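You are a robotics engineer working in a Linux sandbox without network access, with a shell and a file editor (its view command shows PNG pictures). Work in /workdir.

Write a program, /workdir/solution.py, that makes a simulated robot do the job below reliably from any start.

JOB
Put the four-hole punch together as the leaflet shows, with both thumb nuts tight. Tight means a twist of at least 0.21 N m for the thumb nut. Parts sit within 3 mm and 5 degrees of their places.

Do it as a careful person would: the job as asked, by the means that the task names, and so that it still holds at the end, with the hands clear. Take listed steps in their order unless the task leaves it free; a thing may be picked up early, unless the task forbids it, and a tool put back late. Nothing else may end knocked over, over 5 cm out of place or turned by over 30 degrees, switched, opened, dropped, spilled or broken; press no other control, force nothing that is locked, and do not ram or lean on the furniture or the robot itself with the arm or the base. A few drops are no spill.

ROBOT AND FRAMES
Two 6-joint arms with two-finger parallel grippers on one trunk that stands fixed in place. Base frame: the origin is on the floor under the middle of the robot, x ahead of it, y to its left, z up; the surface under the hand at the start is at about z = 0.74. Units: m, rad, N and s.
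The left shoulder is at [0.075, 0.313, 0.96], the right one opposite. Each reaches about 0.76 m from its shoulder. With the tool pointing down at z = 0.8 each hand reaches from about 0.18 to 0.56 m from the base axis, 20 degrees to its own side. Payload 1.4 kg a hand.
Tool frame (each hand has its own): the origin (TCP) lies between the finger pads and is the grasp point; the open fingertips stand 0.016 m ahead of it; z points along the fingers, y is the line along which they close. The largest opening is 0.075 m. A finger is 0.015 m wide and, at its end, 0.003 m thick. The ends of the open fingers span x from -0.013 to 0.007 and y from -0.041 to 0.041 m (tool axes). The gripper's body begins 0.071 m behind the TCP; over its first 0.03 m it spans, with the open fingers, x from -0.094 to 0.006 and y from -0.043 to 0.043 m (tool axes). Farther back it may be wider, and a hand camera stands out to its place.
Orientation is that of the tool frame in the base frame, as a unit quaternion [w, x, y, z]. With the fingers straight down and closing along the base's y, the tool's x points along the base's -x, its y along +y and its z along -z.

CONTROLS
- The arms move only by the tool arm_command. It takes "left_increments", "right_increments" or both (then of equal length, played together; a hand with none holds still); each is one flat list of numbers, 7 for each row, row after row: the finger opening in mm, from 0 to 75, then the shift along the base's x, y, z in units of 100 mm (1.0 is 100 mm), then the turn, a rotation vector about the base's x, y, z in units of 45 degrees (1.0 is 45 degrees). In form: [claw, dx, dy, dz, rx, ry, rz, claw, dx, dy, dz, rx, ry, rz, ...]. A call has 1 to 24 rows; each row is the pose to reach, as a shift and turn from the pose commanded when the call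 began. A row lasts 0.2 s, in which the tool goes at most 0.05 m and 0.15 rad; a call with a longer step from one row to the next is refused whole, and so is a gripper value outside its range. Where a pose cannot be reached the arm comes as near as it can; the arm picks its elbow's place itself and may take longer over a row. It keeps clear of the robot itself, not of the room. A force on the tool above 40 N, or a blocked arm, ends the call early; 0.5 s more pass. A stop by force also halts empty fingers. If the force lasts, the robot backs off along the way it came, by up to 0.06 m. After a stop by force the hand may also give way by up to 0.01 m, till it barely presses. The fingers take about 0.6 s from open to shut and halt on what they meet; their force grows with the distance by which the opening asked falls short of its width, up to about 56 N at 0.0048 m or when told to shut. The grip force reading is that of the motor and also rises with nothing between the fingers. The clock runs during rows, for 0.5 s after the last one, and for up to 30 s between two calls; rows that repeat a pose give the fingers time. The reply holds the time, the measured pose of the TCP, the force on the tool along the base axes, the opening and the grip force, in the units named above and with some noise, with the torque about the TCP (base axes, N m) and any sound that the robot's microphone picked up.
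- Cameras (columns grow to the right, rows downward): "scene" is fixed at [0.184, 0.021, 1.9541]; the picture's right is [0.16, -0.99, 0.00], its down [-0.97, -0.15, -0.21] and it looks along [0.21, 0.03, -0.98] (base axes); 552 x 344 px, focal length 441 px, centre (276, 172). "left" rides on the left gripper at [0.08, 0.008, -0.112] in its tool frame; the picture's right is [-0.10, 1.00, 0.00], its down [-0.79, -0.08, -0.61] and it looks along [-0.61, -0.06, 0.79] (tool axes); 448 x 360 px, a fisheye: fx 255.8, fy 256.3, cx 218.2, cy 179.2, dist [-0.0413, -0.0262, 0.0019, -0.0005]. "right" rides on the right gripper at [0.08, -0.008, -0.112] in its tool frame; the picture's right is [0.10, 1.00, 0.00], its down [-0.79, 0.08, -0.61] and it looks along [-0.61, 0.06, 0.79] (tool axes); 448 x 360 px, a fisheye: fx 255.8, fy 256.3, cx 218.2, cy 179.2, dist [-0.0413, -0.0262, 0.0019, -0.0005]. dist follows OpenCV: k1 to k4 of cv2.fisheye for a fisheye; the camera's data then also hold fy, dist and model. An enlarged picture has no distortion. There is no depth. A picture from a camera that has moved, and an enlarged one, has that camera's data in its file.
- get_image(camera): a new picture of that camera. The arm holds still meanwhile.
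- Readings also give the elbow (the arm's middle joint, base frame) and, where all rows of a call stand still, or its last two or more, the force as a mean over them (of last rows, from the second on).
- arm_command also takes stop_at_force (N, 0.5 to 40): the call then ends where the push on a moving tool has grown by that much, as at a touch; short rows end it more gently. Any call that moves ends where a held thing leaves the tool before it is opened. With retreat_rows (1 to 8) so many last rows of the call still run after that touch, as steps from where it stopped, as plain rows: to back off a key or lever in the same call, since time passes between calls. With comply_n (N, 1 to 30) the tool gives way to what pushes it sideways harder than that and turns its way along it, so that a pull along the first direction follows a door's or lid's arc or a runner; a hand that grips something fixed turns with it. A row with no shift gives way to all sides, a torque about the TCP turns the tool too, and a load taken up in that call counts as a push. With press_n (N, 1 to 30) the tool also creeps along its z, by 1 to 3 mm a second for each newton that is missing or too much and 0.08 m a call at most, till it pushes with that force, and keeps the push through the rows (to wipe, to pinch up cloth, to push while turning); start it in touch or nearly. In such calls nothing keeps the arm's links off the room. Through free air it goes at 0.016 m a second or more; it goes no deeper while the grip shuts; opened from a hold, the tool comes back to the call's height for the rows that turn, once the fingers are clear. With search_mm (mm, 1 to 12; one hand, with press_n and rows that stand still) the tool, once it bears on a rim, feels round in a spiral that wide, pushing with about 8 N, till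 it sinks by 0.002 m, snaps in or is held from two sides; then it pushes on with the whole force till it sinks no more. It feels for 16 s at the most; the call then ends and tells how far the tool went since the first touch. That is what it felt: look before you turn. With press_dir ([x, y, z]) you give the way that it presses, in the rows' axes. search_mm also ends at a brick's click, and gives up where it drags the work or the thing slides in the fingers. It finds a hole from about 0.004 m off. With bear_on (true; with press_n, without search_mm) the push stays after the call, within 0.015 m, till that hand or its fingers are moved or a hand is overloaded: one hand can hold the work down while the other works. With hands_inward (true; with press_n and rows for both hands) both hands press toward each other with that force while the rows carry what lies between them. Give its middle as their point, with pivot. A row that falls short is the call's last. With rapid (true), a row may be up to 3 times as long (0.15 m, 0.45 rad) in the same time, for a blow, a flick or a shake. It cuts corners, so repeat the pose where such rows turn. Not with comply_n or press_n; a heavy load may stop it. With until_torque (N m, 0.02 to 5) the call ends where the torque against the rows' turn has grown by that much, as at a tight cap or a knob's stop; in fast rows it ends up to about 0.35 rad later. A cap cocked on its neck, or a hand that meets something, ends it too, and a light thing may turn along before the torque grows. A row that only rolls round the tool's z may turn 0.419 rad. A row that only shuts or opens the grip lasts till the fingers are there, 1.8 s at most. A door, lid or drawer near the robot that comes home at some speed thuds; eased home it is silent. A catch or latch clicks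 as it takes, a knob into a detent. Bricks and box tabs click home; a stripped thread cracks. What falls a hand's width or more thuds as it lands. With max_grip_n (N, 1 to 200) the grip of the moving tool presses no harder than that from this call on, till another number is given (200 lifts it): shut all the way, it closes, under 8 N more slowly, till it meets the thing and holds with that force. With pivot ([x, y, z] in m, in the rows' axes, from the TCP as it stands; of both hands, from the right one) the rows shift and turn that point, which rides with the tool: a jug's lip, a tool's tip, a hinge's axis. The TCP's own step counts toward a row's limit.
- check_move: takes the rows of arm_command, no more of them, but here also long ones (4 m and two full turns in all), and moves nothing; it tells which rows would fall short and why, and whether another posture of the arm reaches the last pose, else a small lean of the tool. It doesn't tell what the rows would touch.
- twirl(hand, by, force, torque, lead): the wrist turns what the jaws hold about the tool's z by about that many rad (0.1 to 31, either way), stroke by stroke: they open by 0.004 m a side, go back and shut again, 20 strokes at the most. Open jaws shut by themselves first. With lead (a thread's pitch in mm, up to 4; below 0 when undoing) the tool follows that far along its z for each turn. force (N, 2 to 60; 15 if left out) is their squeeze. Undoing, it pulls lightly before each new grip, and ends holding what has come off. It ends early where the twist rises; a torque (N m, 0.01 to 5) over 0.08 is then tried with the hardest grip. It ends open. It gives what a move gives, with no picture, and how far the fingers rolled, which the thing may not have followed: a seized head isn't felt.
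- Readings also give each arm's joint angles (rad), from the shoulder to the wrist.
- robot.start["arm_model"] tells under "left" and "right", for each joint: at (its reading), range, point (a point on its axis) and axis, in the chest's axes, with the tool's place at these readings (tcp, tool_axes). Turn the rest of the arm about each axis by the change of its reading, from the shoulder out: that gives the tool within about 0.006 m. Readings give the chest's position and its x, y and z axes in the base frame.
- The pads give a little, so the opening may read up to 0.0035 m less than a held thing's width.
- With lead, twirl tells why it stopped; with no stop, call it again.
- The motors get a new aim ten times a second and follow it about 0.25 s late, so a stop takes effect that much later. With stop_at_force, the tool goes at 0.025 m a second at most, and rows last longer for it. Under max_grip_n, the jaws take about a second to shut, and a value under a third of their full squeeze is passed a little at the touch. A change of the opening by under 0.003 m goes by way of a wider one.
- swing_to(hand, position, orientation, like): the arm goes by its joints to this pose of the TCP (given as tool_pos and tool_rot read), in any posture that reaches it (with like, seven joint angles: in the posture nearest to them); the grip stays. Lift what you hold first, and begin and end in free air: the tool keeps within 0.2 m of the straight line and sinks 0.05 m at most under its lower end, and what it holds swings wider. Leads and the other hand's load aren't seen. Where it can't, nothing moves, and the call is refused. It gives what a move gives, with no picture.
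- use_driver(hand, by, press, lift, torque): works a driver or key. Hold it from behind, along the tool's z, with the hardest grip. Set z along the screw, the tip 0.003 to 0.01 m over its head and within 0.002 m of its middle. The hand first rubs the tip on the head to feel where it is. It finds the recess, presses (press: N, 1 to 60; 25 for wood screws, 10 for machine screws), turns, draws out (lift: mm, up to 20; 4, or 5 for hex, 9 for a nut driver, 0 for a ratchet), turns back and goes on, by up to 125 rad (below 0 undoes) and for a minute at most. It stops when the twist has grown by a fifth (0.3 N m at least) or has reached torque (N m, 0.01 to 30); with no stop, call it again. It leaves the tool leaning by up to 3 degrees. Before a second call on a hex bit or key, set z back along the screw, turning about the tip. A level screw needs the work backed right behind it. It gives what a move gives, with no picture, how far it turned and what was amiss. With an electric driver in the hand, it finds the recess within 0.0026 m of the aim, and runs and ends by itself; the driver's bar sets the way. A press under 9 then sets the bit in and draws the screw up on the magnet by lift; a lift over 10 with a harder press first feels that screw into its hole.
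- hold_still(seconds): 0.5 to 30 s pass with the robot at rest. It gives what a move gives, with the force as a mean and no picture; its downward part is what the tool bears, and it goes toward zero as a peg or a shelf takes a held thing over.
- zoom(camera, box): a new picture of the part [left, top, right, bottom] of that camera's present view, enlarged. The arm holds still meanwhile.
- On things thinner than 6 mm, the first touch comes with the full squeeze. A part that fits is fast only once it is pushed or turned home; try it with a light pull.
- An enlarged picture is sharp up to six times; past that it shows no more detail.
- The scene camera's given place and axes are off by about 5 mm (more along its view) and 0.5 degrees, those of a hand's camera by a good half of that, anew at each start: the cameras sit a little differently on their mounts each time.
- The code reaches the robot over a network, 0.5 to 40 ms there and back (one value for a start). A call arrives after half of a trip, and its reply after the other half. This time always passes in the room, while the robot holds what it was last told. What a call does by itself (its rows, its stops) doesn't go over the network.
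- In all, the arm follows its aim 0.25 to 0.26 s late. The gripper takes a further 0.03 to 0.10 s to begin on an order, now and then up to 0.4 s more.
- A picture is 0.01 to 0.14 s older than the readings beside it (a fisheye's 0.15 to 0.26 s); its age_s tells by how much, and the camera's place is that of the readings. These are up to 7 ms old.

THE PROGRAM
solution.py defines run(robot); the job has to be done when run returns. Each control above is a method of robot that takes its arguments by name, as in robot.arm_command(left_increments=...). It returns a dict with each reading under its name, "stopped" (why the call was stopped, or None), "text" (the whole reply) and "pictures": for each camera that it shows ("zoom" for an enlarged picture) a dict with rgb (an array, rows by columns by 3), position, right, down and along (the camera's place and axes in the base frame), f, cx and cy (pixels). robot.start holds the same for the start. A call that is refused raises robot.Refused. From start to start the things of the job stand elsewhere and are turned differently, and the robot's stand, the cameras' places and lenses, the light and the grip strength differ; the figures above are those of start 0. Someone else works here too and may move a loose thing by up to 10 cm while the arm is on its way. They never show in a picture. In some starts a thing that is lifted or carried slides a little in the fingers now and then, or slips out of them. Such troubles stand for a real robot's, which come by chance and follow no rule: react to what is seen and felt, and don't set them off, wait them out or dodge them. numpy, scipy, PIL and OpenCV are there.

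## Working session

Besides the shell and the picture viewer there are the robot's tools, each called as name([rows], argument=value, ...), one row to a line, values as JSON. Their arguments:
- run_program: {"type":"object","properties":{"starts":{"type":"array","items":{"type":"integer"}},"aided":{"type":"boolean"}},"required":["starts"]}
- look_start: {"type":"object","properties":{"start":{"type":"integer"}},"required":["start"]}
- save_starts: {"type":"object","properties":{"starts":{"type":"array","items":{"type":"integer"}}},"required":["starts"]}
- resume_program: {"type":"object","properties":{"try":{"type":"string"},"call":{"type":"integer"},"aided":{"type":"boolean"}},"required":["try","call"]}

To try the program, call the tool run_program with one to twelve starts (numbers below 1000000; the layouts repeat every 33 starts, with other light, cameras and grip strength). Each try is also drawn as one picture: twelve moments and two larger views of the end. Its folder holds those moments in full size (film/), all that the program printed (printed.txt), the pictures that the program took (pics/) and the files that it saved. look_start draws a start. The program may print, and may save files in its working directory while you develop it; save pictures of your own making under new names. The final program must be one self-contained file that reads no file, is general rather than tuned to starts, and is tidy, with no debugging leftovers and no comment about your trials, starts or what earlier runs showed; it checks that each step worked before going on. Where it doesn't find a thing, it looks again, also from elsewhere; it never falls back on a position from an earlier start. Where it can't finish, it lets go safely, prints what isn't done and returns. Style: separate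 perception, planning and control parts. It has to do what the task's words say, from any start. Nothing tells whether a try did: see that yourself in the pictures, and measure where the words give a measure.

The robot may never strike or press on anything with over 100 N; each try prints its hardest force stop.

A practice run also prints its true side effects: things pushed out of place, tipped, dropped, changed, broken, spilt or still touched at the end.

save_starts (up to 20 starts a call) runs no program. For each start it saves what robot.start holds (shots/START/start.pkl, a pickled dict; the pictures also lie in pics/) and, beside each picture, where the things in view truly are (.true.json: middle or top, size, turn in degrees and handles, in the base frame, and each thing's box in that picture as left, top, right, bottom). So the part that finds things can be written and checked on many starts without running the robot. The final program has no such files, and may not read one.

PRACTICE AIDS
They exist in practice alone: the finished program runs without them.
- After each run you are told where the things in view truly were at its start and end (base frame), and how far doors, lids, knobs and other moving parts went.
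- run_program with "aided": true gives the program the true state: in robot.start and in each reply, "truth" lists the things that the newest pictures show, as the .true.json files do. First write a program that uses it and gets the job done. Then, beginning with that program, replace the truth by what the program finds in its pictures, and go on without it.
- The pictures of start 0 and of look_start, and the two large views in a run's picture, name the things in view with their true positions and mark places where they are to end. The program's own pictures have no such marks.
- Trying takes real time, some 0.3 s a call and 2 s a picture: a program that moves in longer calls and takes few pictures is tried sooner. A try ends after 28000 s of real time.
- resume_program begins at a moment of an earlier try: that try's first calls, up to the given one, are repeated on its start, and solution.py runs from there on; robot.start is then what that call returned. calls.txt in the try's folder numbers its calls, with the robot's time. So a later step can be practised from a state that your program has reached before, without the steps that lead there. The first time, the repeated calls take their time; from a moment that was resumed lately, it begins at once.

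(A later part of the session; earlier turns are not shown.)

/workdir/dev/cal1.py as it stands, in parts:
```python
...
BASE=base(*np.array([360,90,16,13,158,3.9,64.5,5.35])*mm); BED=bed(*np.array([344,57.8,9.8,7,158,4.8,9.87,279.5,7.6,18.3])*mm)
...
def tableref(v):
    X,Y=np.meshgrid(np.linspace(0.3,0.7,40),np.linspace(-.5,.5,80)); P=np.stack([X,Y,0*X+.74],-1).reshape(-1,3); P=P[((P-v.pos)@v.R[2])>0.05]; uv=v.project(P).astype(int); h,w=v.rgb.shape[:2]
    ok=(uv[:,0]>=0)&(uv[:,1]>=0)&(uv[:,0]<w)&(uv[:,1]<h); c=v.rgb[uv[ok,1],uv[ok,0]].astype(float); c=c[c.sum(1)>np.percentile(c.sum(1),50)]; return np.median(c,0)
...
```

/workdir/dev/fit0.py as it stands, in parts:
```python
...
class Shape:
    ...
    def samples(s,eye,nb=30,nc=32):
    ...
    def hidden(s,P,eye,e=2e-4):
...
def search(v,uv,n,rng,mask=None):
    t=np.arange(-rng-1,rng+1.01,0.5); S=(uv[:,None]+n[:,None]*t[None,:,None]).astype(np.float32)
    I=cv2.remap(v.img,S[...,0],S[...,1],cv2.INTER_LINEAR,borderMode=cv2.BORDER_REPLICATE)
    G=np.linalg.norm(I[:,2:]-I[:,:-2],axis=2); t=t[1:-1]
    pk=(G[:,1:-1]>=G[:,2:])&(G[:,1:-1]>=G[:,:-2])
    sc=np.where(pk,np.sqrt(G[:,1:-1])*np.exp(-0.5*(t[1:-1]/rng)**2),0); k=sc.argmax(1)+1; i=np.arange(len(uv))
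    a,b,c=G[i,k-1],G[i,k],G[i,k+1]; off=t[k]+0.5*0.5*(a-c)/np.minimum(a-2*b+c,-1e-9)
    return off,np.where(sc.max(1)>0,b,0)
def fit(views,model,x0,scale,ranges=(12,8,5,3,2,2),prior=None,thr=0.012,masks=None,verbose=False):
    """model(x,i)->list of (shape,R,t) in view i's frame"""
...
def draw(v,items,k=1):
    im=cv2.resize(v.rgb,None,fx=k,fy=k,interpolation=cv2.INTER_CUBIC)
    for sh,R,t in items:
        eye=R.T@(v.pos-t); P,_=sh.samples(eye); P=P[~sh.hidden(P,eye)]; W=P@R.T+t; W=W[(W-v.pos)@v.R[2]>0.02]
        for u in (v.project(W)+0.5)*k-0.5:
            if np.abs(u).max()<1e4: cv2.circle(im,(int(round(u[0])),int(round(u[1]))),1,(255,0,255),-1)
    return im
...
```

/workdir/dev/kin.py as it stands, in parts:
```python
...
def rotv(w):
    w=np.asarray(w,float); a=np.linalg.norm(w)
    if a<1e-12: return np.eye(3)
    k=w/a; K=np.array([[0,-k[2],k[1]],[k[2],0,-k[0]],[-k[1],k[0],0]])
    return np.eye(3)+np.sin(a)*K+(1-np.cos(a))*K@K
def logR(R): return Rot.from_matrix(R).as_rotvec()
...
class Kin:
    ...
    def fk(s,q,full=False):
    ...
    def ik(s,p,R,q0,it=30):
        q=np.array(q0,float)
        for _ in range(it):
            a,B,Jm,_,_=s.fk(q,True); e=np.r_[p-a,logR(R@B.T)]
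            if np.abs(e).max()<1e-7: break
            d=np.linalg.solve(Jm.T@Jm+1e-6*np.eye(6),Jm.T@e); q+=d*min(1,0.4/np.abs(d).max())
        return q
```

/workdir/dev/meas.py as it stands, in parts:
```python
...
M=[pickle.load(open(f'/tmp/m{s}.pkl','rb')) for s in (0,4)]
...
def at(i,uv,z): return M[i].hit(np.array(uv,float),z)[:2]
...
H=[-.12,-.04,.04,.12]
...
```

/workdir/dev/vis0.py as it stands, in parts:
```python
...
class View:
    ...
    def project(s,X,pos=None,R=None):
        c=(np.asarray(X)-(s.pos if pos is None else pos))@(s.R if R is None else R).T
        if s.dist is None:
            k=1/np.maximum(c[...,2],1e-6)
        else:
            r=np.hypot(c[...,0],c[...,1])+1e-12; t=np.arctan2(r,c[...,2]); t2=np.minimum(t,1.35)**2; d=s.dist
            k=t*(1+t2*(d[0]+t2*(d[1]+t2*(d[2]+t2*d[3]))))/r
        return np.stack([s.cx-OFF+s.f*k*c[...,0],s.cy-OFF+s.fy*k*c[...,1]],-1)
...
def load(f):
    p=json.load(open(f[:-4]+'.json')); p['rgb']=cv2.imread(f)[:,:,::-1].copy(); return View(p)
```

View /tmp/cal9.png

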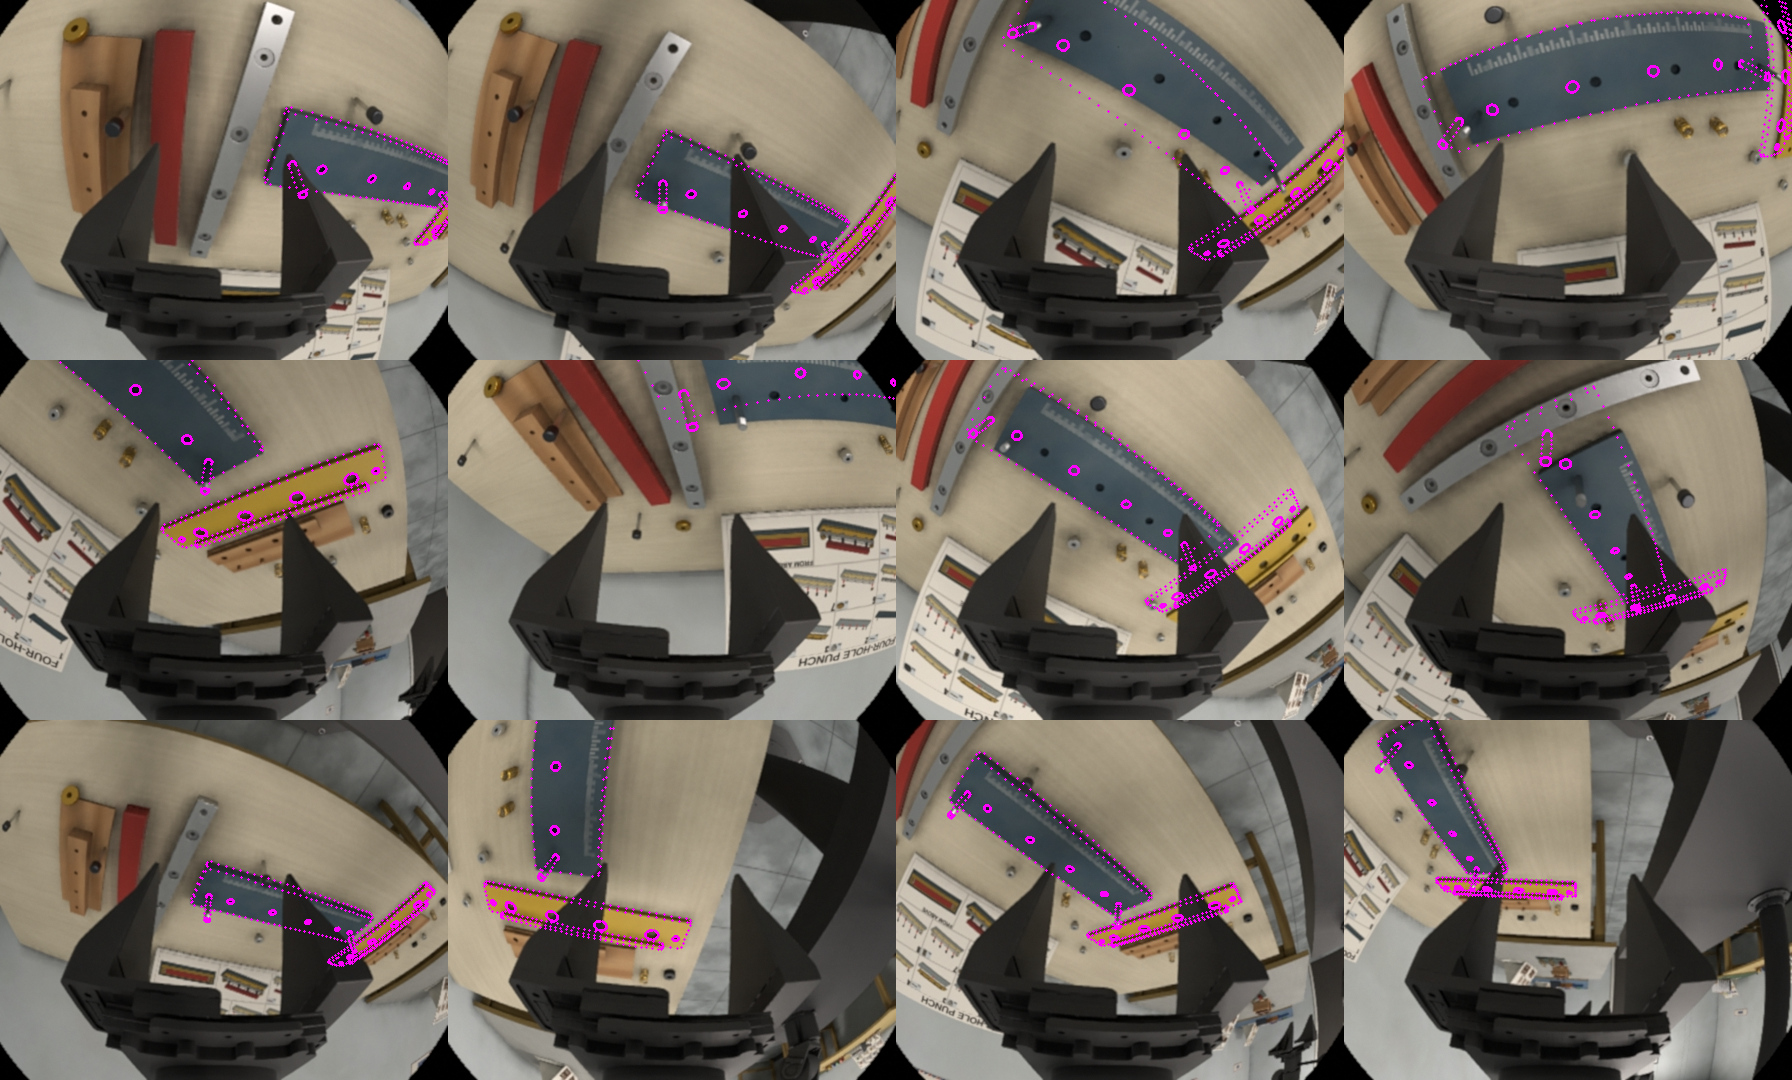

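```bash
cd /workdir; cat > dev/cal2.py <<'E'
from cal1 import *
def pz(p): return rotv([0,0,p[2]]),np.array([p[0],p[1],.74])
def grav(k,q):
    p,R,Jm,P,A=k.fk(q,True)
    cs=[(P[1]+P[2])/2,(P[2]+P[3])/2,(P[3]+P[4])/2,P[5],P[5]+0.05*R[:,2]]; ms=[1.4,1.0,.45,.4,.7]
    return np.array([sum(m*np.cross(c-P[j],[0,0,-9.8])@A[j] for i,(c,m) in enumerate(zip(cs,ms)) if i+1>=j) for j in range(6)])
def predict(k,th,q,v,mode):
    p0,R0=k.fk(q); d=th[:6]+th[12:18]*grav(k,q)
    p,R=k.fk(q+d); p=p+R@th[6:9]; R=R@rotv(th[9:12]); A=R@R0.T
    return p+A@(v.pos-p0), v.R@A.T
SIG={'joint':np.r_[[.05]*6,[.003]*3,[.005]*3,[1e-6]*6],'tool':np.r_[[1e-6]*6,[.01]*3,[.08]*3,[1e-6]*6],'both':np.r_[[.05]*6,[.01]*3,[.05]*3,[1e-6]*6],'grav':np.r_[[.05]*6,[.01]*3,[.05]*3,1e-6,.003,.003,.02,.02,.02]}
def solve(k,D,mode):
    sg=SIG[mode]
    def res(z,raw=False):
        out=[]
        for q,v,pos,R,W in D:
            a,B=predict(k,z*sg,q,v,mode); e=np.r_[logR(R@B.T),pos-a]; out.append(e if raw else W@e)
        return np.array(out) if raw else np.r_[np.concatenate(out),z]
    r=least_squares(res,np.zeros(18),loss='cauchy',f_scale=8); r=least_squares(res,r.x,loss='cauchy',f_scale=2)
    return r.x*sg,res(r.x,True),r.cost
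if __name__=='__main__':
  for s in (8,9,15):
    out,P,st=pickle.load(open(f'/tmp/cal{s}.pkl','rb')); K={h:Kin(st['arm_model'][h]) for h in('left','right')}
    V=[View(o[2]) for o in out]; Q=[np.array(o[1][o[0]+'_joint angles'])[J] for o in out]; H=[o[0] for o in out]
    dark={}
    for h in K:
        ref=np.median([tableref(v) for v,g in zip(V,H) if g==h],0); d=np.percentile([v.rgb.astype(float).mean(2) for v,g in zip(V,H) if g==h],85,axis=0)<ref.mean()*0.55; dark[h]=cv2.dilate(d.astype(np.uint8),np.ones((7,7)))>0
    X=[o[3] for o in out]; N=[o[4] for o in out]; W0=np.diag([300]*3+[1000]*3); Ws=[W0]*len(V)
    sv=View(pickle.load(open(f'runs/007_start{s}/log.pkl','rb'))[2][0])
    for it in range(2):
        TH={h:solve(K[h],[(Q[i],V[i],V[i].pos+X[i][3:],rotv(X[i][:3])@V[i].R,Ws[i]) for i in range(len(V)) if H[i]==h and N[i]>300],'both')[0] for h in K}
        for i,v in enumerate(V):
            a,B=predict(K[H[i]],TH[H[i]],Q[i],v,'both'); X[i]=np.r_[logR(B@v.R.T),a-v.pos]
        def mk(i,x,PP):
            v=V[i]; A=v.R.T@rotv(x[:3])@v.R
            return [(sh,A@pz(p)[0],v.pos+A@(pz(p)[1]-v.pos-x[3:6])) for sh,p in((BASE,PP[0]),(BED,PP[1]))]
        for i,v in enumerate(V):
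            try: X[i],r,_=fit([v],lambda x,_:mk(i,x,(P['base'],P['bed'])),X[i],[.01]*3+[.004]*3,(4,3,2),masks=[dark[H[i]]]); N[i]=len(r)
            except Exception: N[i]=0
        idx=[i for i in range(len(V)) if N[i]>450][::3]
        def big(x,j): return mk(idx[j],x[4+6*j:10+6*j],(np.r_[P['base'][:2],x[3]*0+P['base'][2]],x[:3]))
        if it==0:
            x,r,_=fit([V[i] for i in idx[:4]+idx[-4:]],(lambda ii:(lambda x,j:mk(ii[j],x[3+6*j:9+6*j],(P['base'],x[:3]))))(idx[:4]+idx[-4:]),np.r_[P['bed'],np.concatenate([X[i] for i in idx[:4]+idx[-4:]])],[.002,.002,.02]+([.01]*3+[.004]*3)*8,(3,2),masks=[dark[H[i]] for i in idx[:4]+idx[-4:]])
            print('bed',(x[:3]-P['bed'])*1e3); P['bed']=x[:3]
    pickle.dump((V,Q,H,X,N,K,P,out),open(f'/tmp/cal{s}b.pkl','wb'))
    for h in K:
        D=[(Q[i],V[i],V[i].pos+X[i][3:],rotv(X[i][:3])@V[i].R,W0) for i in range(len(V)) if H[i]==h and N[i]>380]
        for mode in SIG:
            th,e,c=solve(K[h],D,mode); print(s,h,mode,len(D),'cost %.0f'%c,'dq',np.degrees(th[:6]),'t',th[6:9]*1e3,'w',np.degrees(th[9:12]),'g',th[13:]*1e3 if mode=='grav' else '','mad deg',np.degrees(np.median(abs(e[:,:3]),0)),'mm',np.median(abs(e[:,3:]),0)*1e3)
E
time python3 dev/cal2.py
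```

```text
Still running in the background as job /tmp/bash_jobs.1000/13ddc385cd49 (pid 1589).
```

```bash
cat /tmp/bash_jobs.1000/13ddc385cd49/stdout; top -bn1 | head -12
```

```text
top - 18:34:30 up 29 min,  0 users,  load average: 1.05, 0.97, 0.60
Tasks: 75 total, 2 running, 73 sleep, 0 d-sleep, 0 stopped, 0 zombie
%Cpu(s): 51.2 us,  2.3 sy,  0.0 ni, 46.5 id,  0.0 wa,  0.0 hi,  0.0 si,  0.0 st 
MiB Mem :   3987.2 total,   2826.4 free,    831.3 used,    551.1 buff/cache     
MiB Swap:      0.0 total,      0.0 free,      0.0 used.   3156.0 avail Mem 

  PID USER      PR  NI    VIRT    RES    SHR S  %CPU  %MEM     TIME+ COMMAND
 1592 agent     20   0  980808 552492  55048 R  97.6  13.5   9:50.81 python3.13
  406 root      20   0       0      0      0 I   4.9   0.0   0:05.21 kdamond.0
 1613 agent     20   0    8484   5532   3272 R   4.9   0.1   0:00.01 top
    1 root      10 -10   62172  11264   9176 S   0.0   0.3   0:05.55 process_a+
    2 root      20   0       0      0      0 S   0.0   0.0   0:00.00 kthreadd
```

```bash
kill -- -$(cat /tmp/bash_jobs.1000/13ddc385cd49/pid); cd /workdir; cat > dev/cal3.py <<'E'
from cal1 import *
def pz(p): return rotv([0,0,p[2]]),np.array([p[0],p[1],.74])
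def rotvs(w):
    return Rot.from_rotvec(w).as_matrix()
def fkb(k,Q):
    N=len(Q); R=np.tile(np.eye(3),(N,1,1)); t=np.zeros((N,3)); P=[];A=[]
    for i in range(6):
        P.append(R@k.pt[i]+t); A.append(R@k.ax[i]); M=rotvs(k.ax[i]*(Q[:,i]-k.at[i])[:,None]); t=np.einsum('nij,nj->ni',R,k.pt[i]-M@k.pt[i])+t; R=R@M
    return R@k.tcp+t,R@k.R0,np.stack(P,1),np.stack(A,1)
def grav(k,Q):
    p,R,P,A=fkb(k,Q); cs=[(P[:,1]+P[:,2])/2,(P[:,2]+P[:,3])/2,(P[:,3]+P[:,4])/2,P[:,5],P[:,5]+0.05*R[:,:,2]]; ms=[1.4,1.0,.45,.4,.7]
    return np.stack([sum(m*(np.cross(c-P[:,j],[0,0,-9.8])*A[:,j]).sum(1) for i,(c,m) in enumerate(zip(cs,ms)) if i+1>=j) for j in range(6)],1)
def predict(k,th,Q,G,pos,Rc):
    p0,R0,_,_=fkb(k,Q); p,R,_,_=fkb(k,Q+th[:6]+th[12:18]*G); p=p+R@th[6:9]; R=R@rotv(th[9:12]); A=R@R0.transpose(0,2,1)
    return p+np.einsum('nij,nj->ni',A,pos-p0), Rc@A.transpose(0,2,1)
SIG={'joint':np.r_[[.05]*6,[.003]*3,[.005]*3,[1e-6]*6],'tool':np.r_[[1e-6]*6,[.01]*3,[.08]*3,[1e-6]*6],'both':np.r_[[.03]*6,[.01]*3,[.05]*3,[1e-6]*6],'grav':np.r_[[.03]*6,[.01]*3,[.05]*3,1e-6,.003,.003,.02,.02,.02]}
def solve(k,Q,pos,Rc,tp,tR,W,mode):
    sg=SIG[mode]; G=grav(k,Q)
    def res(z,raw=False):
        a,B=predict(k,z*sg,Q,G,pos,Rc); e=np.c_[Rot.from_matrix(tR.transpose(0,2,1)@B).as_rotvec(),tp-a]
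        return e if raw else np.r_[np.einsum('nij,nj->ni',W,e).ravel(),z]
    r=least_squares(res,np.zeros(18),loss='cauchy',f_scale=8,max_nfev=20); r=least_squares(res,r.x,loss='cauchy',f_scale=2,max_nfev=30)
    return r.x*sg,res(r.x,True),r.cost
def camfit(v,items,pos,R,mask,ranges):
    for rg in ranges:
        Ws=[];Ts=[]
        for sh,Ro,t in items:
            eye=Ro.T@(pos-t); P,T=sh.samples(eye); k=~sh.hidden(P,eye); Ws.append(P[k]@Ro.T+t); Ts.append(T[k]@Ro.T)
        W=np.vstack(Ws);T=np.vstack(Ts); uv=v.project(W,pos,R); h,w=mask.shape; ok=(uv[:,0]>3)&(uv[:,1]>3)&(uv[:,0]<w-4)&(uv[:,1]<h-4)&((W-pos)@R[2]>0.02)
        ok[ok]&=~mask[uv[ok,1].astype(int),uv[ok,0].astype(int)]
        if ok.sum()<30: return pos,R,0,np.eye(6),9
        W=W[ok];T=T[ok];uv=uv[ok]; d=v.project(W+1e-4*T,pos,R)-uv; d/=np.linalg.norm(d,axis=1)[:,None]; n=np.c_[-d[:,1],d[:,0]]
        off,g=search(v,uv,n,rg); G=np.stack([((v.project(W+1e-5*e,pos,R)-uv)*n).sum(1)/1e-5 for e in np.eye(3)],1)
        Jm=np.c_[-np.cross(W-pos,G),-G]; x=np.zeros(6); w0=np.minimum(1,g/0.04)*(g>0.012)
        for _ in range(6):
            r=off-Jm@x; w=w0/(1+(r/max(.4,rg/5))**2); Hs=Jm.T@(Jm*w[:,None])+np.diag([1e3]*3+[1e4]*3); x=np.linalg.solve(Hs,Jm.T@(w*off))
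        R=R@rotv(x[:3]).T; pos=pos+x[3:]
    return pos,R,int((w>0.3).sum()),Hs,np.median(abs(r[w0>0]))
if __name__=='__main__':
  for s in (8,9,15):
    out,P,st=pickle.load(open(f'/tmp/cal{s}.pkl','rb')); RES={}
    for h in('left','right'):
        k=Kin(st['arm_model'][h]); O=[o for o in out if o[0]==h]; V=[View(o[2]) for o in O]; Q=np.array([np.array(o[1][h+'_joint angles'])[J] for o in O])
        ref=np.median([tableref(v) for v in V],0); d=np.percentile([v.rgb.astype(float).mean(2) for v in V],85,axis=0)<ref.mean()*0.55; dark=cv2.dilate(d.astype(np.uint8),np.ones((7,7)))>0
        pos=np.array([v.pos for v in V]); Rc=np.array([v.R for v in V]); tp=pos+[o[3][3:] for o in O]; tR=rotvs([o[3][:3] for o in O])@Rc; N=np.array([o[4] for o in O]); W=np.tile(np.diag([300.]*3+[1000]*3),(len(V),1,1))
        for it in range(3):
            g=N>250; th=solve(k,Q[g],pos[g],Rc[g],tp[g],tR[g],W[g],'both')[0]; a,B=predict(k,th,Q,grav(k,Q),pos,Rc); md=[]
            for i,v in enumerate(V):
                tp[i],tR[i],N[i],Hs,m=camfit(v,[(BASE,*pz(P['base']))],a[i],B[i],dark,(5,4,3,2,2)); md.append(m)
                C=np.linalg.inv(Hs)*1.0**2+np.diag([1e-3]*3+[3e-4]*3)**2; W[i]=np.linalg.cholesky(np.linalg.inv(C)).T; W[i][:,:3]*=1
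            N*=2
        g=N>300
        for mode in SIG:
            th,e,c=solve(k,Q[g],pos[g],Rc[g],tp[g],tR[g],W[g],mode); print(s,h,mode,g.sum(),'cost %.0f'%c,'dq',np.degrees(th[:6]),'t',th[6:9]*1e3,'w',np.degrees(th[9:12]),'g',th[13:]*1e3 if mode=='grav' else '','mad deg',np.degrees(np.median(abs(e[:,:3]),0)),'mm',np.median(abs(e[:,3:]),0)*1e3)
        print('pix',np.median(md))
        RES[h]=(k,Q[g],pos[g],Rc[g],tp[g],tR[g],W[g],[o[1] for o,x in zip(O,g) if x])
    pickle.dump(RES,open(f'/tmp/cal{s}b.pkl','wb'))
E
export OMP_NUM_THREADS=1; time timeout 500 python3 -u dev/cal3.py
```

```text
8 left joint 22 cost 153 dq [-0.14  1.01 -0.18 -0.1   0.28  4.41] t [ 1.17 -0.6  -7.65] w [ 0.24 -0.11 -0.02] g  mad deg [0.43 0.49 0.2 ] mm [4.6  2.19 1.75]
8 left tool 22 cost 187 dq [-0.  0.  0.  0.  0.  0.] t [ 2.01 -2.77 -1.63] w [-0.05  0.55 -4.55] g  mad deg [0.48 0.39 0.22] mm [4.33 2.08 3.  ]
8 left both 22 cost 150 dq [-0.12  1.06 -0.2  -0.1   0.31  1.07] t [ 1.07 -3.17 -7.89] w [ 0.27 -0.15 -3.37] g  mad deg [0.44 0.49 0.2 ] mm [4.57 2.22 1.68]
8 left grav 22 cost 144 dq [-0.11 -0.46  0.16 -0.07  0.49  1.07] t [ 0.36 -3.71 -3.2 ] w [ 0.38  0.04 -3.33] g [ 1.17  0.07  8.74 12.27  0.  ] mad deg [0.41 0.35 0.24] mm [3.81 2.33 2.02]
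pix 0.3028389815194025
8 right joint 23 cost 232 dq [ 0.55  0.74 -1.31 -0.18  0.21  2.11] t [10.11 -0.08 -2.93] w [ 0.36 -1.07  0.02] g  mad deg [0.51 0.48 0.57] mm [4.76 4.59 1.83]
8 right tool 23 cost 301 dq [ 0. -0. -0. -0. -0. -0.] t [ 4.47  4.92 -2.82] w [ 0.47 -1.95  1.92] g  mad deg [0.65 0.41 0.27] mm [4.04 4.94 1.93]
8 right both 23 cost 225 dq [ 0.55  0.78 -0.96 -0.56  0.18  0.57] t [10.08  1.38 -4.76] w [ 0.42 -1.14  1.56] g  mad deg [0.52 0.42 0.57] mm [4.58 4.54 1.92]
8 right grav 23 cost 195 dq [ 0.62 -2.17  1.26 -0.87  0.23  0.58] t [9.51 1.06 3.33] w [ 0.34 -0.22  1.63] g [ 2.11 -4.48 17.68  9.64  0.  ] mad deg [0.5  0.32 0.56] mm [3.66 3.72 1.45]
pix 0.3846227247531883
9 left joint 17 cost 128 dq [-0.66  2.69 -1.98  2.33  0.03 -0.75] t [ 1.08 -1.74 -7.21] w [0.36 0.83 0.02] g  mad deg [0.25 0.25 0.22] mm [1.75 1.4  1.97]
9 left tool 17 cost 191 dq [-0.  0.  0.  0.  0. -0.] t [5.66 1.92 0.55] w [0.56 2.99 0.07] g  mad deg [0.73 0.75 0.17] mm [2.39 1.05 2.21]
9 left both 17 cost 124 dq [-0.69  2.56 -1.69  2.05  0.05 -0.18] t [ 0.77 -1.57 -7.71] w [0.38 0.94 0.61] g  mad deg [0.25 0.25 0.21] mm [1.95 1.34 2.07]
9 left grav 17 cost 107 dq [-1.04  3.97 -3.11  2.2  -0.08 -0.28] t [ 0.72 -3.07 -7.39] w [0.24 0.64 0.99] g [ -1.97   2.96  10.99 -11.3    0.  ] mad deg [0.22 0.35 0.2 ] mm [1.45 1.19 1.58]
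pix 0.3210385352389696
9 right joint 21 cost 117 dq [-0.17  0.88  0.06  0.27 -0.06 -3.26] t [-2.86 -0.86 -4.74] w [ 0.41  0.3  -0.02] g  mad deg [0.36 0.19 0.25] mm [1.61 2.4  1.01]
9 right tool 21 cost 175 dq [-0.  0.  0.  0.  0. -0.] t [ 0.05 -3.96  0.76] w [ 0.32  1.3  -3.1 ] g  mad deg [0.39 0.25 0.28] mm [1.54 2.09 1.99]
9 right both 21 cost 115 dq [-0.2   0.82  0.19  0.16 -0.15 -0.85] t [-3.1  -2.64 -4.99] w [ 0.51  0.34 -2.45] g  mad deg [0.35 0.2  0.23] mm [1.58 2.3  1.05]
9 right grav 21 cost 98 dq [-0.2   1.31 -0.87  0.71 -0.04 -0.86] t [-2.01 -2.41 -3.05] w [ 0.42  0.11 -2.49] g [-0.37  0.62  8.5   8.64  0.  ] mad deg [0.32 0.17 0.26] mm [1.61 2.33 1.11]
pix 0.3599752421214949
15 left joint 10 cost 107 dq [-0.63  6.77 -7.19  8.11  2.58 -2.36] t [-1.15 -0.62 -3.85] w [0.13 0.55 0.02] g  mad deg [0.25 0.37 0.21] mm [4.4  3.68 1.96]
15 left tool 10 cost 210 dq [-0.  0. -0.  0.  0. -0.] t [5.43 8.08 3.55] w [-1.02  7.8   1.21] g  mad deg [1.19 0.69 0.26] mm [4.6  4.67 5.65]
15 left both 10 cost 109 dq [-1.29  6.65 -6.8   7.3   1.87 -0.7 ] t [-0.98 -2.06 -4.92] w [-0.15  1.4   2.31] g  mad deg [0.16 0.28 0.2 ] mm [3.46 3.27 2.32]
15 left grav 10 cost 106 dq [-0.72  9.29 -8.5   8.73  2.64 -0.61] t [ 0.69 -0.38 -7.22] w [0.33 0.19 1.83] g [-2.48  0.02 -3.13  7.51  0.  ] mad deg [0.22 0.35 0.19] mm [3.52 3.46 0.87]
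pix 0.3580671885708803
15 right joint 31 cost 138 dq [ 0.08  0.94  0.   -0.78  0.69 -0.65] t [ 0.06  2.26 -4.37] w [ 0.5   0.08 -0.02] g  mad deg [0.36 0.2  0.32] mm [1.54 2.19 0.94]
15 right tool 31 cost 225 dq [-0.  0. -0. -0.  0.  0.] t [-0.96  0.76  2.23] w [ 1.19  0.08 -0.72] g  mad deg [0.41 0.22 0.28] mm [1.26 1.51 1.7 ]
15 right both 31 cost 136 dq [ 0.06  0.94  0.02 -0.8   0.66 -0.15] t [ 0.06  1.92 -4.46] w [ 0.52  0.09 -0.53] g  mad deg [0.35 0.2  0.31] mm [1.55 2.17 0.93]
15 right grav 31 cost 132 dq [ 0.1   0.57  0.12 -0.75  0.79 -0.14] t [ 0.22  2.06 -2.81] w [ 0.41  0.18 -0.51] g [ 0.28 -0.53  5.09 -9.68  0.  ] mad deg [0.38 0.19 0.32] mm [1.5  2.15 0.86]
pix 0.2591002650863977
real	0m29.947s
user	0m27.365s
sys	0m2.155s
```

```bash
cd /workdir; cat > solution.py <<'E'
import numpy as np, json, time,sys,pickle
sys.path.insert(0,'/workdir/dev')
from kin import *
DOWN=np.diag([-1.,1,-1])
def R2q(R): q=Rot.from_matrix(R).as_quat(); return [q[3],q[0],q[1],q[2]]
def ori(yaw,pitch,roll=0): return rotv([0,0,yaw])@rotv([0,-pitch,0])@rotv([roll,0,0])@DOWN
def run(robot):
    rng=np.random.default_rng(1)
    LOG=[]
    b=[t for t in robot.start['truth'] if t['name']=='punch base'][0]; c=np.array(b['centre'])
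    for h,sg in(('left',1),('right',-1)):
        r=robot.swing_to(hand=h,position=[0.2,0.55*sg,1.0],orientation=R2q(ori(0.9*sg,0)))
    def shoot(h,tag,r):
        pics=[robot.zoom(camera=h,box=[x,y,x+150,y+120])['pictures']['zoom'] for x in (30,149,268) for y in (110,)]
        pics+=[robot.zoom(camera=h,box=[x,y,x+150,y+120])['pictures']['zoom'] for x in (80,218) for y in (20,)]
        LOG.append((h,tag,{a:b for a,b in r.items() if a!='pictures'},pics))
    for h,sg in(('left',1),('right',-1)):
        k=Kin(robot.start['arm_model'][h])
        p0=np.array([c[0]-0.03,c[1]+0.05*sg,0.86]); R0=ori(-0.3*sg,0.1)
        robot.swing_to(hand=h,position=list(p0),orientation=R2q(R0)); cp=p0
        for i in range(14):
            p=p0+rng.uniform(-0.01,0.01,3)
            r=robot.arm_command(**{h+'_increments':[75,*((p-cp)*10),0,0,0]*3}); cp=p
            shoot(h,'local',r)
        n=0
        while n<20:
            p=np.array([c[0]+rng.uniform(-0.06,0.02),c[1]+sg*rng.uniform(-0.1,0.16),rng.uniform(0.85,0.9)])
            R=ori(rng.uniform(-0.9,0.9),rng.uniform(-0.2,0.5))
            p=p+R[:,0]*0.0
            q=k.ik(p,R,k.at,60); a,B=k.fk(q)
            if np.linalg.norm(a-p)>1e-4 or (q<k.rng[:,0]+0.08).any() or (q>k.rng[:,1]-0.08).any() or q[2]<0.4: continue
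            try: r=robot.swing_to(hand=h,position=list(p),orientation=R2q(R),like=list(np.insert(q,2,0)))
            except robot.Refused as e: print('refused',e); continue
            r=robot.hold_still(seconds=0.5); shoot(h,'global',r); n+=1
        robot.swing_to(hand=h,position=[0.2,0.55*sg,1.0],orientation=R2q(ori(0.9*sg,0)))
    pickle.dump((robot.start,LOG),open('log.pkl','wb'))
E
```

```text
(no output)
```

run_program(starts=[9,15], aided=true)

```text
start 9: the program ran to its end; ended at 142 s after 454 calls; force stops 0; side effects: none; picture: runs/009_start9/film.png
truly, at the start (base frame, m): punch base middle [0.465, -0.05, 0.773], turned -90.0 degrees; punch die middle [0.574, -0.068, 0.748], turned -13.0 degrees; return spring middle [0.546, -0.003, 0.753], turned -138.0 degrees; punch pin middle [0.683, -0.395, 0.764], turned -168.0 degrees; punch die middle [0.42, 0.416, 0.748], turned -51.0 degrees; return spring middle [0.553, 0.045, 0.753], turned -133.0 degrees; punch pin middle [0.392, -0.153, 0.764], turned 79.0 degrees; punch die middle [0.613, 0.122, 0.748], turned 113.0 degrees; return spring middle [0.523, 0.386, 0.753], turned 119.0 degrees; punch pin middle [0.412, -0.565, 0.764], turned -118.0 degrees; punch die middle [0.69, 0.221, 0.748], turned -143.0 degrees; return spring middle [0.339, 0.332, 0.753], turned 173.0 degrees; punch pin middle [0.446, -0.386, 0.77], turned 173.0 degrees; spacer collar middle [0.466, 0.429, 0.746], turned 75.0 degrees; spacer collar middle [0.293, 0.328, 0.746], turned -51.0 degrees; paper bed middle [0.457, 0.213, 0.749], turned -3.0 degrees
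truly, at the end (base frame, m): punch base middle [0.465, -0.05, 0.773], turned -90.0 degrees; punch die middle [0.574, -0.068, 0.748], turned -13.0 degrees; return spring middle [0.546, -0.003, 0.753], turned -138.0 degrees; punch pin middle [0.683, -0.395, 0.764], turned -168.0 degrees; punch die middle [0.42, 0.416, 0.748], turned -51.0 degrees; return spring middle [0.553, 0.045, 0.753], turned -133.0 degrees; punch pin middle [0.392, -0.153, 0.764], turned 79.0 degrees; punch die middle [0.613, 0.122, 0.748], turned 113.0 degrees; return spring middle [0.523, 0.386, 0.753], turned 119.0 degrees; punch pin middle [0.412, -0.565, 0.764], turned -118.0 degrees; punch die middle [0.69, 0.221, 0.748], turned -143.0 degrees; return spring middle [0.339, 0.332, 0.753], turned 173.0 degrees; punch pin middle [0.446, -0.386, 0.77], turned 173.0 degrees; spacer collar middle [0.466, 0.429, 0.746], turned 75.0 degrees; spacer collar middle [0.293, 0.328, 0.746], turned -51.0 degrees; paper bed middle [0.457, 0.213, 0.749], turned -3.0 degrees

start 15: the program ran to its end; ended at 137 s after 454 calls; force stops 1, the hardest at 40 N; side effects: none; picture: runs/009_start15/film.png
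truly, at the start (base frame, m): punch base middle [0.469, -0.061, 0.773], turned -89.0 degrees; punch die middle [0.287, 0.368, 0.748], turned -116.0 degrees; return spring middle [0.636, 0.019, 0.753], turned 118.0 degrees; punch pin middle [0.429, -0.385, 0.764], turned -114.0 degrees; punch die middle [0.595, -0.037, 0.748], turned 0.0 degrees; return spring middle [0.382, 0.237, 0.753], turned 177.0 degrees; punch pin middle [0.293, -0.146, 0.764], turned 112.0 degrees; punch die middle [0.547, 0.422, 0.748], turned 113.0 degrees; return spring middle [0.679, 0.247, 0.753], turned 131.0 degrees; punch pin middle [0.612, -0.213, 0.764], turned -174.0 degrees; punch die middle [0.507, 0.244, 0.748], turned -1.0 degrees; return spring middle [0.664, 0.318, 0.753], turned -142.0 degrees; punch pin middle [0.642, -0.44, 0.764], turned 44.0 degrees; spacer collar middle [0.389, 0.424, 0.746], turned 101.0 degrees; spacer collar middle [0.317, 0.063, 0.746], turned -177.0 degrees; paper bed middle [0.444, 0.179, 0.749], turned 1.0 degrees
truly, at the end (base frame, m): punch base middle [0.469, -0.061, 0.773], turned -89.0 degrees; punch die middle [0.287, 0.368, 0.748], turned -116.0 degrees; return spring middle [0.636, 0.019, 0.753], turned 118.0 degrees; punch pin middle [0.429, -0.385, 0.764], turned -114.0 degrees; punch die middle [0.595, -0.037, 0.748], turned 0.0 degrees; return spring middle [0.382, 0.237, 0.753], turned 177.0 degrees; punch pin middle [0.293, -0.146, 0.764], turned 112.0 degrees; punch die middle [0.547, 0.422, 0.748], turned 113.0 degrees; return spring middle [0.679, 0.247, 0.753], turned 131.0 degrees; punch pin middle [0.612, -0.213, 0.764], turned -174.0 degrees; punch die middle [0.507, 0.244, 0.748], turned -1.0 degrees; return spring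 middle [0.664, 0.318, 0.753], turned -142.0 degrees; punch pin middle [0.642, -0.44, 0.764], turned 44.0 degrees; spacer collar middle [0.389, 0.424, 0.746], turned 101.0 degrees; spacer collar middle [0.317, 0.063, 0.746], turned -177.0 degrees; paper bed middle [0.444, 0.179, 0.749], turned 1.0 degrees
```

```bash
cd /workdir; cat > dev/cal4.py <<'E'
from cal3 import *
def multifit(vs,items,w0,t0,ranges):
    # correction: world rotation about camera position, and shift
    C=rotv(w0); dt=np.array(t0,float)
    for rg in ranges:
        Js=[];O=[];Wt=[]
        for v in vs:
            pos=v.pos+dt; R=v.R@C.T; Ws=[];Ts=[]
            for sh,Ro,t in items:
                eye=Ro.T@(pos-t); P,T=sh.samples(eye,nb=100); k=~sh.hidden(P,eye); Ws.append(P[k]@Ro.T+t); Ts.append(T[k]@Ro.T)
            W=np.vstack(Ws);T=np.vstack(Ts); uv=v.project(W,pos,R); h,w=v.rgb.shape[:2]; ok=(uv[:,0]>3)&(uv[:,1]>3)&(uv[:,0]<w-4)&(uv[:,1]<h-4)&((W-pos)@R[2]>0.02)
            ok[ok]&=~v.mask[uv[ok,1].astype(int),uv[ok,0].astype(int)]
            if ok.sum()<3: continue
            W=W[ok];T=T[ok];uv=uv[ok]; d=v.project(W+1e-4*T,pos,R)-uv; d/=np.linalg.norm(d,axis=1)[:,None]; n=np.c_[-d[:,1],d[:,0]]
            off,g=search(v,uv,n,rg); G=np.stack([((v.project(W+1e-5*e,pos,R)-uv)*n).sum(1)/1e-5 for e in np.eye(3)],1)
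            Js.append(np.c_[-np.cross(W-pos,G),-G]); O.append(off); Wt.append(np.minimum(1,g/0.04)*(g>0.012))
        Jm=np.vstack(Js); off=np.concatenate(O); w0=np.concatenate(Wt); x=np.zeros(6)
        for _ in range(6):
            r=off-Jm@x; w=w0/(1+(r/max(.5,rg/5))**2); Hs=Jm.T@(Jm*w[:,None])+np.diag([1e3]*3+[1e4]*3); x=np.linalg.solve(Hs,Jm.T@(w*off))
        C=rotv(x[:3])@C; dt=dt+x[3:]
    return C,dt,int((w>0.3).sum()),Hs,np.median(abs(r[w0>0]))
if __name__=='__main__':
  ims=[]
  for s in (9,15):
    st,LOG=pickle.load(open(glob.glob(f'runs/009_start{s}/log.pkl')[0],'rb')); _,P,_=pickle.load(open(f'/tmp/cal{s}.pkl','rb')); OLD=pickle.load(open(f'/tmp/cal{s}b.pkl','rb')); RES={}
    for h in('left','right'):
        k=Kin(st['arm_model'][h]); O=[o for o in LOG if o[0]==h]; VS=[[View(p) for p in o[3]] for o in O]; Q=np.array([np.array(o[2][h+'_joint angles'])[J] for o in O])
        for j in range(5):
            A=np.array([vs[j].rgb.astype(np.float32) for vs in VS[14:]]); sd=np.percentile(np.abs(A-np.median(A,0)).mean(3),85,axis=0); m=cv2.GaussianBlur(np.percentile(A.mean(3),90,axis=0),(0,0),2)<85; m&=cv2.GaussianBlur(sd,(0,0),2)<22
            m=cv2.dilate(m.astype(np.uint8),np.ones((9,9)))>0
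            for vs in VS: vs[j].mask=m
        pos=np.array([vs[0].pos for vs in VS]); Rc=np.array([vs[0].R for vs in VS]); th=solve(*OLD[h][:7],'both')[0]
        W=np.zeros((len(O),6,6)); tp=pos.copy(); tR=Rc.copy(); N=np.zeros(len(O)); md=N.copy()
        for it in range(2):
            a,B=predict(k,th,Q,grav(k,Q),pos,Rc)
            for i,vs in enumerate(VS):
                C,dt,N[i],Hs,md[i]=multifit(vs,[(BASE,*pz(P['base']))],logR(B[i].T@Rc[i]),a[i]-pos[i],(25,18,12,8,5,3,2,2) if it==0 else (12,8,5,3,2,2)); tp[i]=pos[i]+dt; tR[i]=Rc[i]@C.T
                W[i]=np.linalg.cholesky(np.linalg.inv(np.linalg.inv(Hs)*4+np.diag([1e-3]*3+[3e-4]*3)**2)).T
            g=(N>300)&(md<0.6); th,e,c=solve(k,Q[g],pos[g],Rc[g],tp[g],tR[g],W[g],'both')
        print(s,h,'pix',np.median(md),g.sum())
        L=np.arange(14); A=tR.transpose(0,2,1)@Rc; tcp=np.array([o[2][h+'_tool_pos'] for o in O]); dtcp=tp+np.einsum('nij,nj->ni',A,tcp-pos)-tcp; dw=Rot.from_matrix(A).as_rotvec()
        print(' local sd: tcp mm',dtcp[L][g[L]].std(0)*1e3,'deg',np.degrees(dw[L][g[L]].std(0)),'mean',dtcp[L][g[L]].mean(0)*1e3,np.degrees(dw[L][g[L]].mean(0)))
        g[1:14]=False
        for mode in ('joint','both','grav'):
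            th,e,c=solve(k,Q[g],pos[g],Rc[g],tp[g],tR[g],W[g],mode); print(' ',mode,g.sum(),'cost %.0f'%c,'dq',np.degrees(th[:6]),'t',th[6:9]*1e3,'w',np.degrees(th[9:12]),'g',th[13:]*1e3 if mode=='grav' else '','mad deg',np.degrees(np.median(abs(e[:,:3]),0)),'mm',np.median(abs(e[:,3:]),0)*1e3)
        RES[h]=(k,Q,pos,Rc,tp,tR,W,g,dtcp,dw,N,md,[o[2] for o in O])
        if h=='left':
            v=VS[3]; i=3
            for x in v: x.pos=tp[i]; x.R=tR[i]
            ims.append(np.hstack([draw(x,[(BASE,*pz(P['base']))]) for x in v[:4]]))
    pickle.dump(RES,open(f'/tmp/cal{s}c.pkl','wb'))
  cv2.imwrite('/tmp/a.png',np.vstack(ims)[:,:,::-1])
E
export OMP_NUM_THREADS=1; time timeout 500 python3 -u dev/cal4.py
```

```text
9 left pix 0.2804382627342123 27
 local sd: tcp mm [0.81 1.   0.6 ] deg [0.07 0.13 0.13] mean [ 0.26 10.29 -6.18] [ 2.27  3.21 -0.38]
  joint 15 cost 143 dq [-1.37  3.03 -2.41  2.72 -0.75 -1.86] t [-0.4  -3.09 -6.44] w [-0.58  0.34  0.03] g  mad deg [0.14 0.3  0.2 ] mm [1.54 0.58 0.89]
  both 15 cost 141 dq [-1.4   2.97 -2.25  2.59 -0.79 -0.46] t [-0.34 -2.15 -6.68] w [-0.63  0.35  1.48] g  mad deg [0.13 0.33 0.2 ] mm [1.6  0.6  0.82]
  grav 15 cost 128 dq [-1.14  4.29 -3.83  3.04 -0.45 -0.41] t [-0.08 -0.95 -5.4 ] w [-0.33  0.47  1.23] g [-1.59  2.69  5.41 -7.49  0.  ] mad deg [0.15 0.21 0.17] mm [1.01 0.61 0.88]
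9 right pix 0.26165900219666355 34
 local sd: tcp mm [0.49 0.87 0.19] deg [0.02 0.07 0.11] mean [ 1.46 -5.58 -3.12] [-1.15  0.67  3.1 ]
  joint 21 cost 151 dq [-0.12  1.1  -0.01 -0.06  0.29 -3.22] t [-1.02 -1.79 -4.26] w [ 0.09 -0.   -0.01] g  mad deg [0.06 0.17 0.14] mm [0.72 0.65 0.9 ]
  both 21 cost 150 dq [-0.13  1.12  0.01 -0.11  0.26 -0.86] t [-1.11 -3.54 -4.53] w [ 0.11 -0.01 -2.39] g  mad deg [0.06 0.18 0.15] mm [0.7  0.69 0.91]
  grav 21 cost 128 dq [-0.03  1.63 -2.1   0.46  0.33 -0.85] t [-0.44 -4.28 -2.15] w [ 0.06 -0.05 -2.27] g [-0.62  4.46  6.66 -2.87  0.  ] mad deg [0.08 0.15 0.12] mm [0.41 0.65 0.6 ]
15 left pix 0.6189557824578747 7
 local sd: tcp mm [nan nan nan] deg [nan nan nan] mean [nan nan nan] [nan nan nan]
  joint 7 cost 136 dq [-1.04  5.78  8.24 -3.96  0.73 -2.73] t [ 16.99  -6.36 -66.02] w [-0.05  0.45  0.05] g  mad deg [0.27 3.26 0.13] mm [11.53  2.85  3.01]
  both 7 cost 122 dq [-2.5   3.27  5.96 -0.65 -2.11 -0.73] t [ 19.28  -9.99 -35.85] w [-3.71  1.64  3.44] g  mad deg [0.44 2.94 0.09] mm [8.4  1.58 2.52]
  grav 7 cost 120 dq [-2.39  1.67  3.27 -0.18 -1.86 -0.72] t [ 19.09  -9.77 -37.96] w [-3.48  1.59  3.35] g [ 3.86  1.33 22.12 -9.5   0.  ] mad deg [0.4  3.05 0.09] mm [8.61 1.64 2.7 ]
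15 right pix 0.20063240396916604 34
 local sd: tcp mm [0.48 0.88 0.23] deg [0.02 0.03 0.12] mean [ 0.6   0.23 -4.17] [-1.17 -0.73  0.47]
  joint 21 cost 119 dq [ 0.22  0.42  0.48 -1.01  0.9  -0.42] t [ 0.2   0.65 -0.99] w [ 0.41 -0.1  -0.01] g  mad deg [0.07 0.09 0.14] mm [0.43 0.59 0.5 ]
  both 21 cost 118 dq [ 0.21  0.42  0.48 -1.01  0.87 -0.11] t [ 0.21  0.44 -0.99] w [ 0.43 -0.12 -0.33] g  mad deg [0.06 0.09 0.14] mm [0.45 0.59 0.52]
  grav 21 cost 110 dq [ 0.22  0.03 -0.84 -0.84  0.88 -0.11] t [0.3  0.51 0.97] w [ 0.47 -0.09 -0.34] g [ 0.26  4.14  3.31  5.72 -0.  ] mad deg [0.08 0.11 0.14] mm [0.5  0.57 0.55]
numpy/_core/_methods.py:222: RuntimeWarning: Degrees of freedom <= 0 for slice
  ret = _var(a, axis=axis, dtype=dtype, out=out, ddof=ddof,
numpy/_core/_methods.py:180: RuntimeWarning: invalid value encountered in divide
  arrmean = um.true_divide(arrmean, div, out=arrmean,
numpy/_core/_methods.py:211: RuntimeWarning: invalid value encountered in divide
  ret = um.true_divide(
/workdir/dev/cal4.py:42: RuntimeWarning: Mean of empty slice.
  print(' local sd: tcp mm',dtcp[L][g[L]].std(0)*1e3,'deg',np.degrees(dw[L][g[L]].std(0)),'mean',dtcp[L][g[L]].mean(0)*1e3,np.degrees(dw[L][g[L]].mean(0)))
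numpy/_core/_methods.py:136: RuntimeWarning: invalid value encountered in divide
  ret = um.true_divide(

real	0m55.938s
user	0m46.381s
sys	0m9.407s
```

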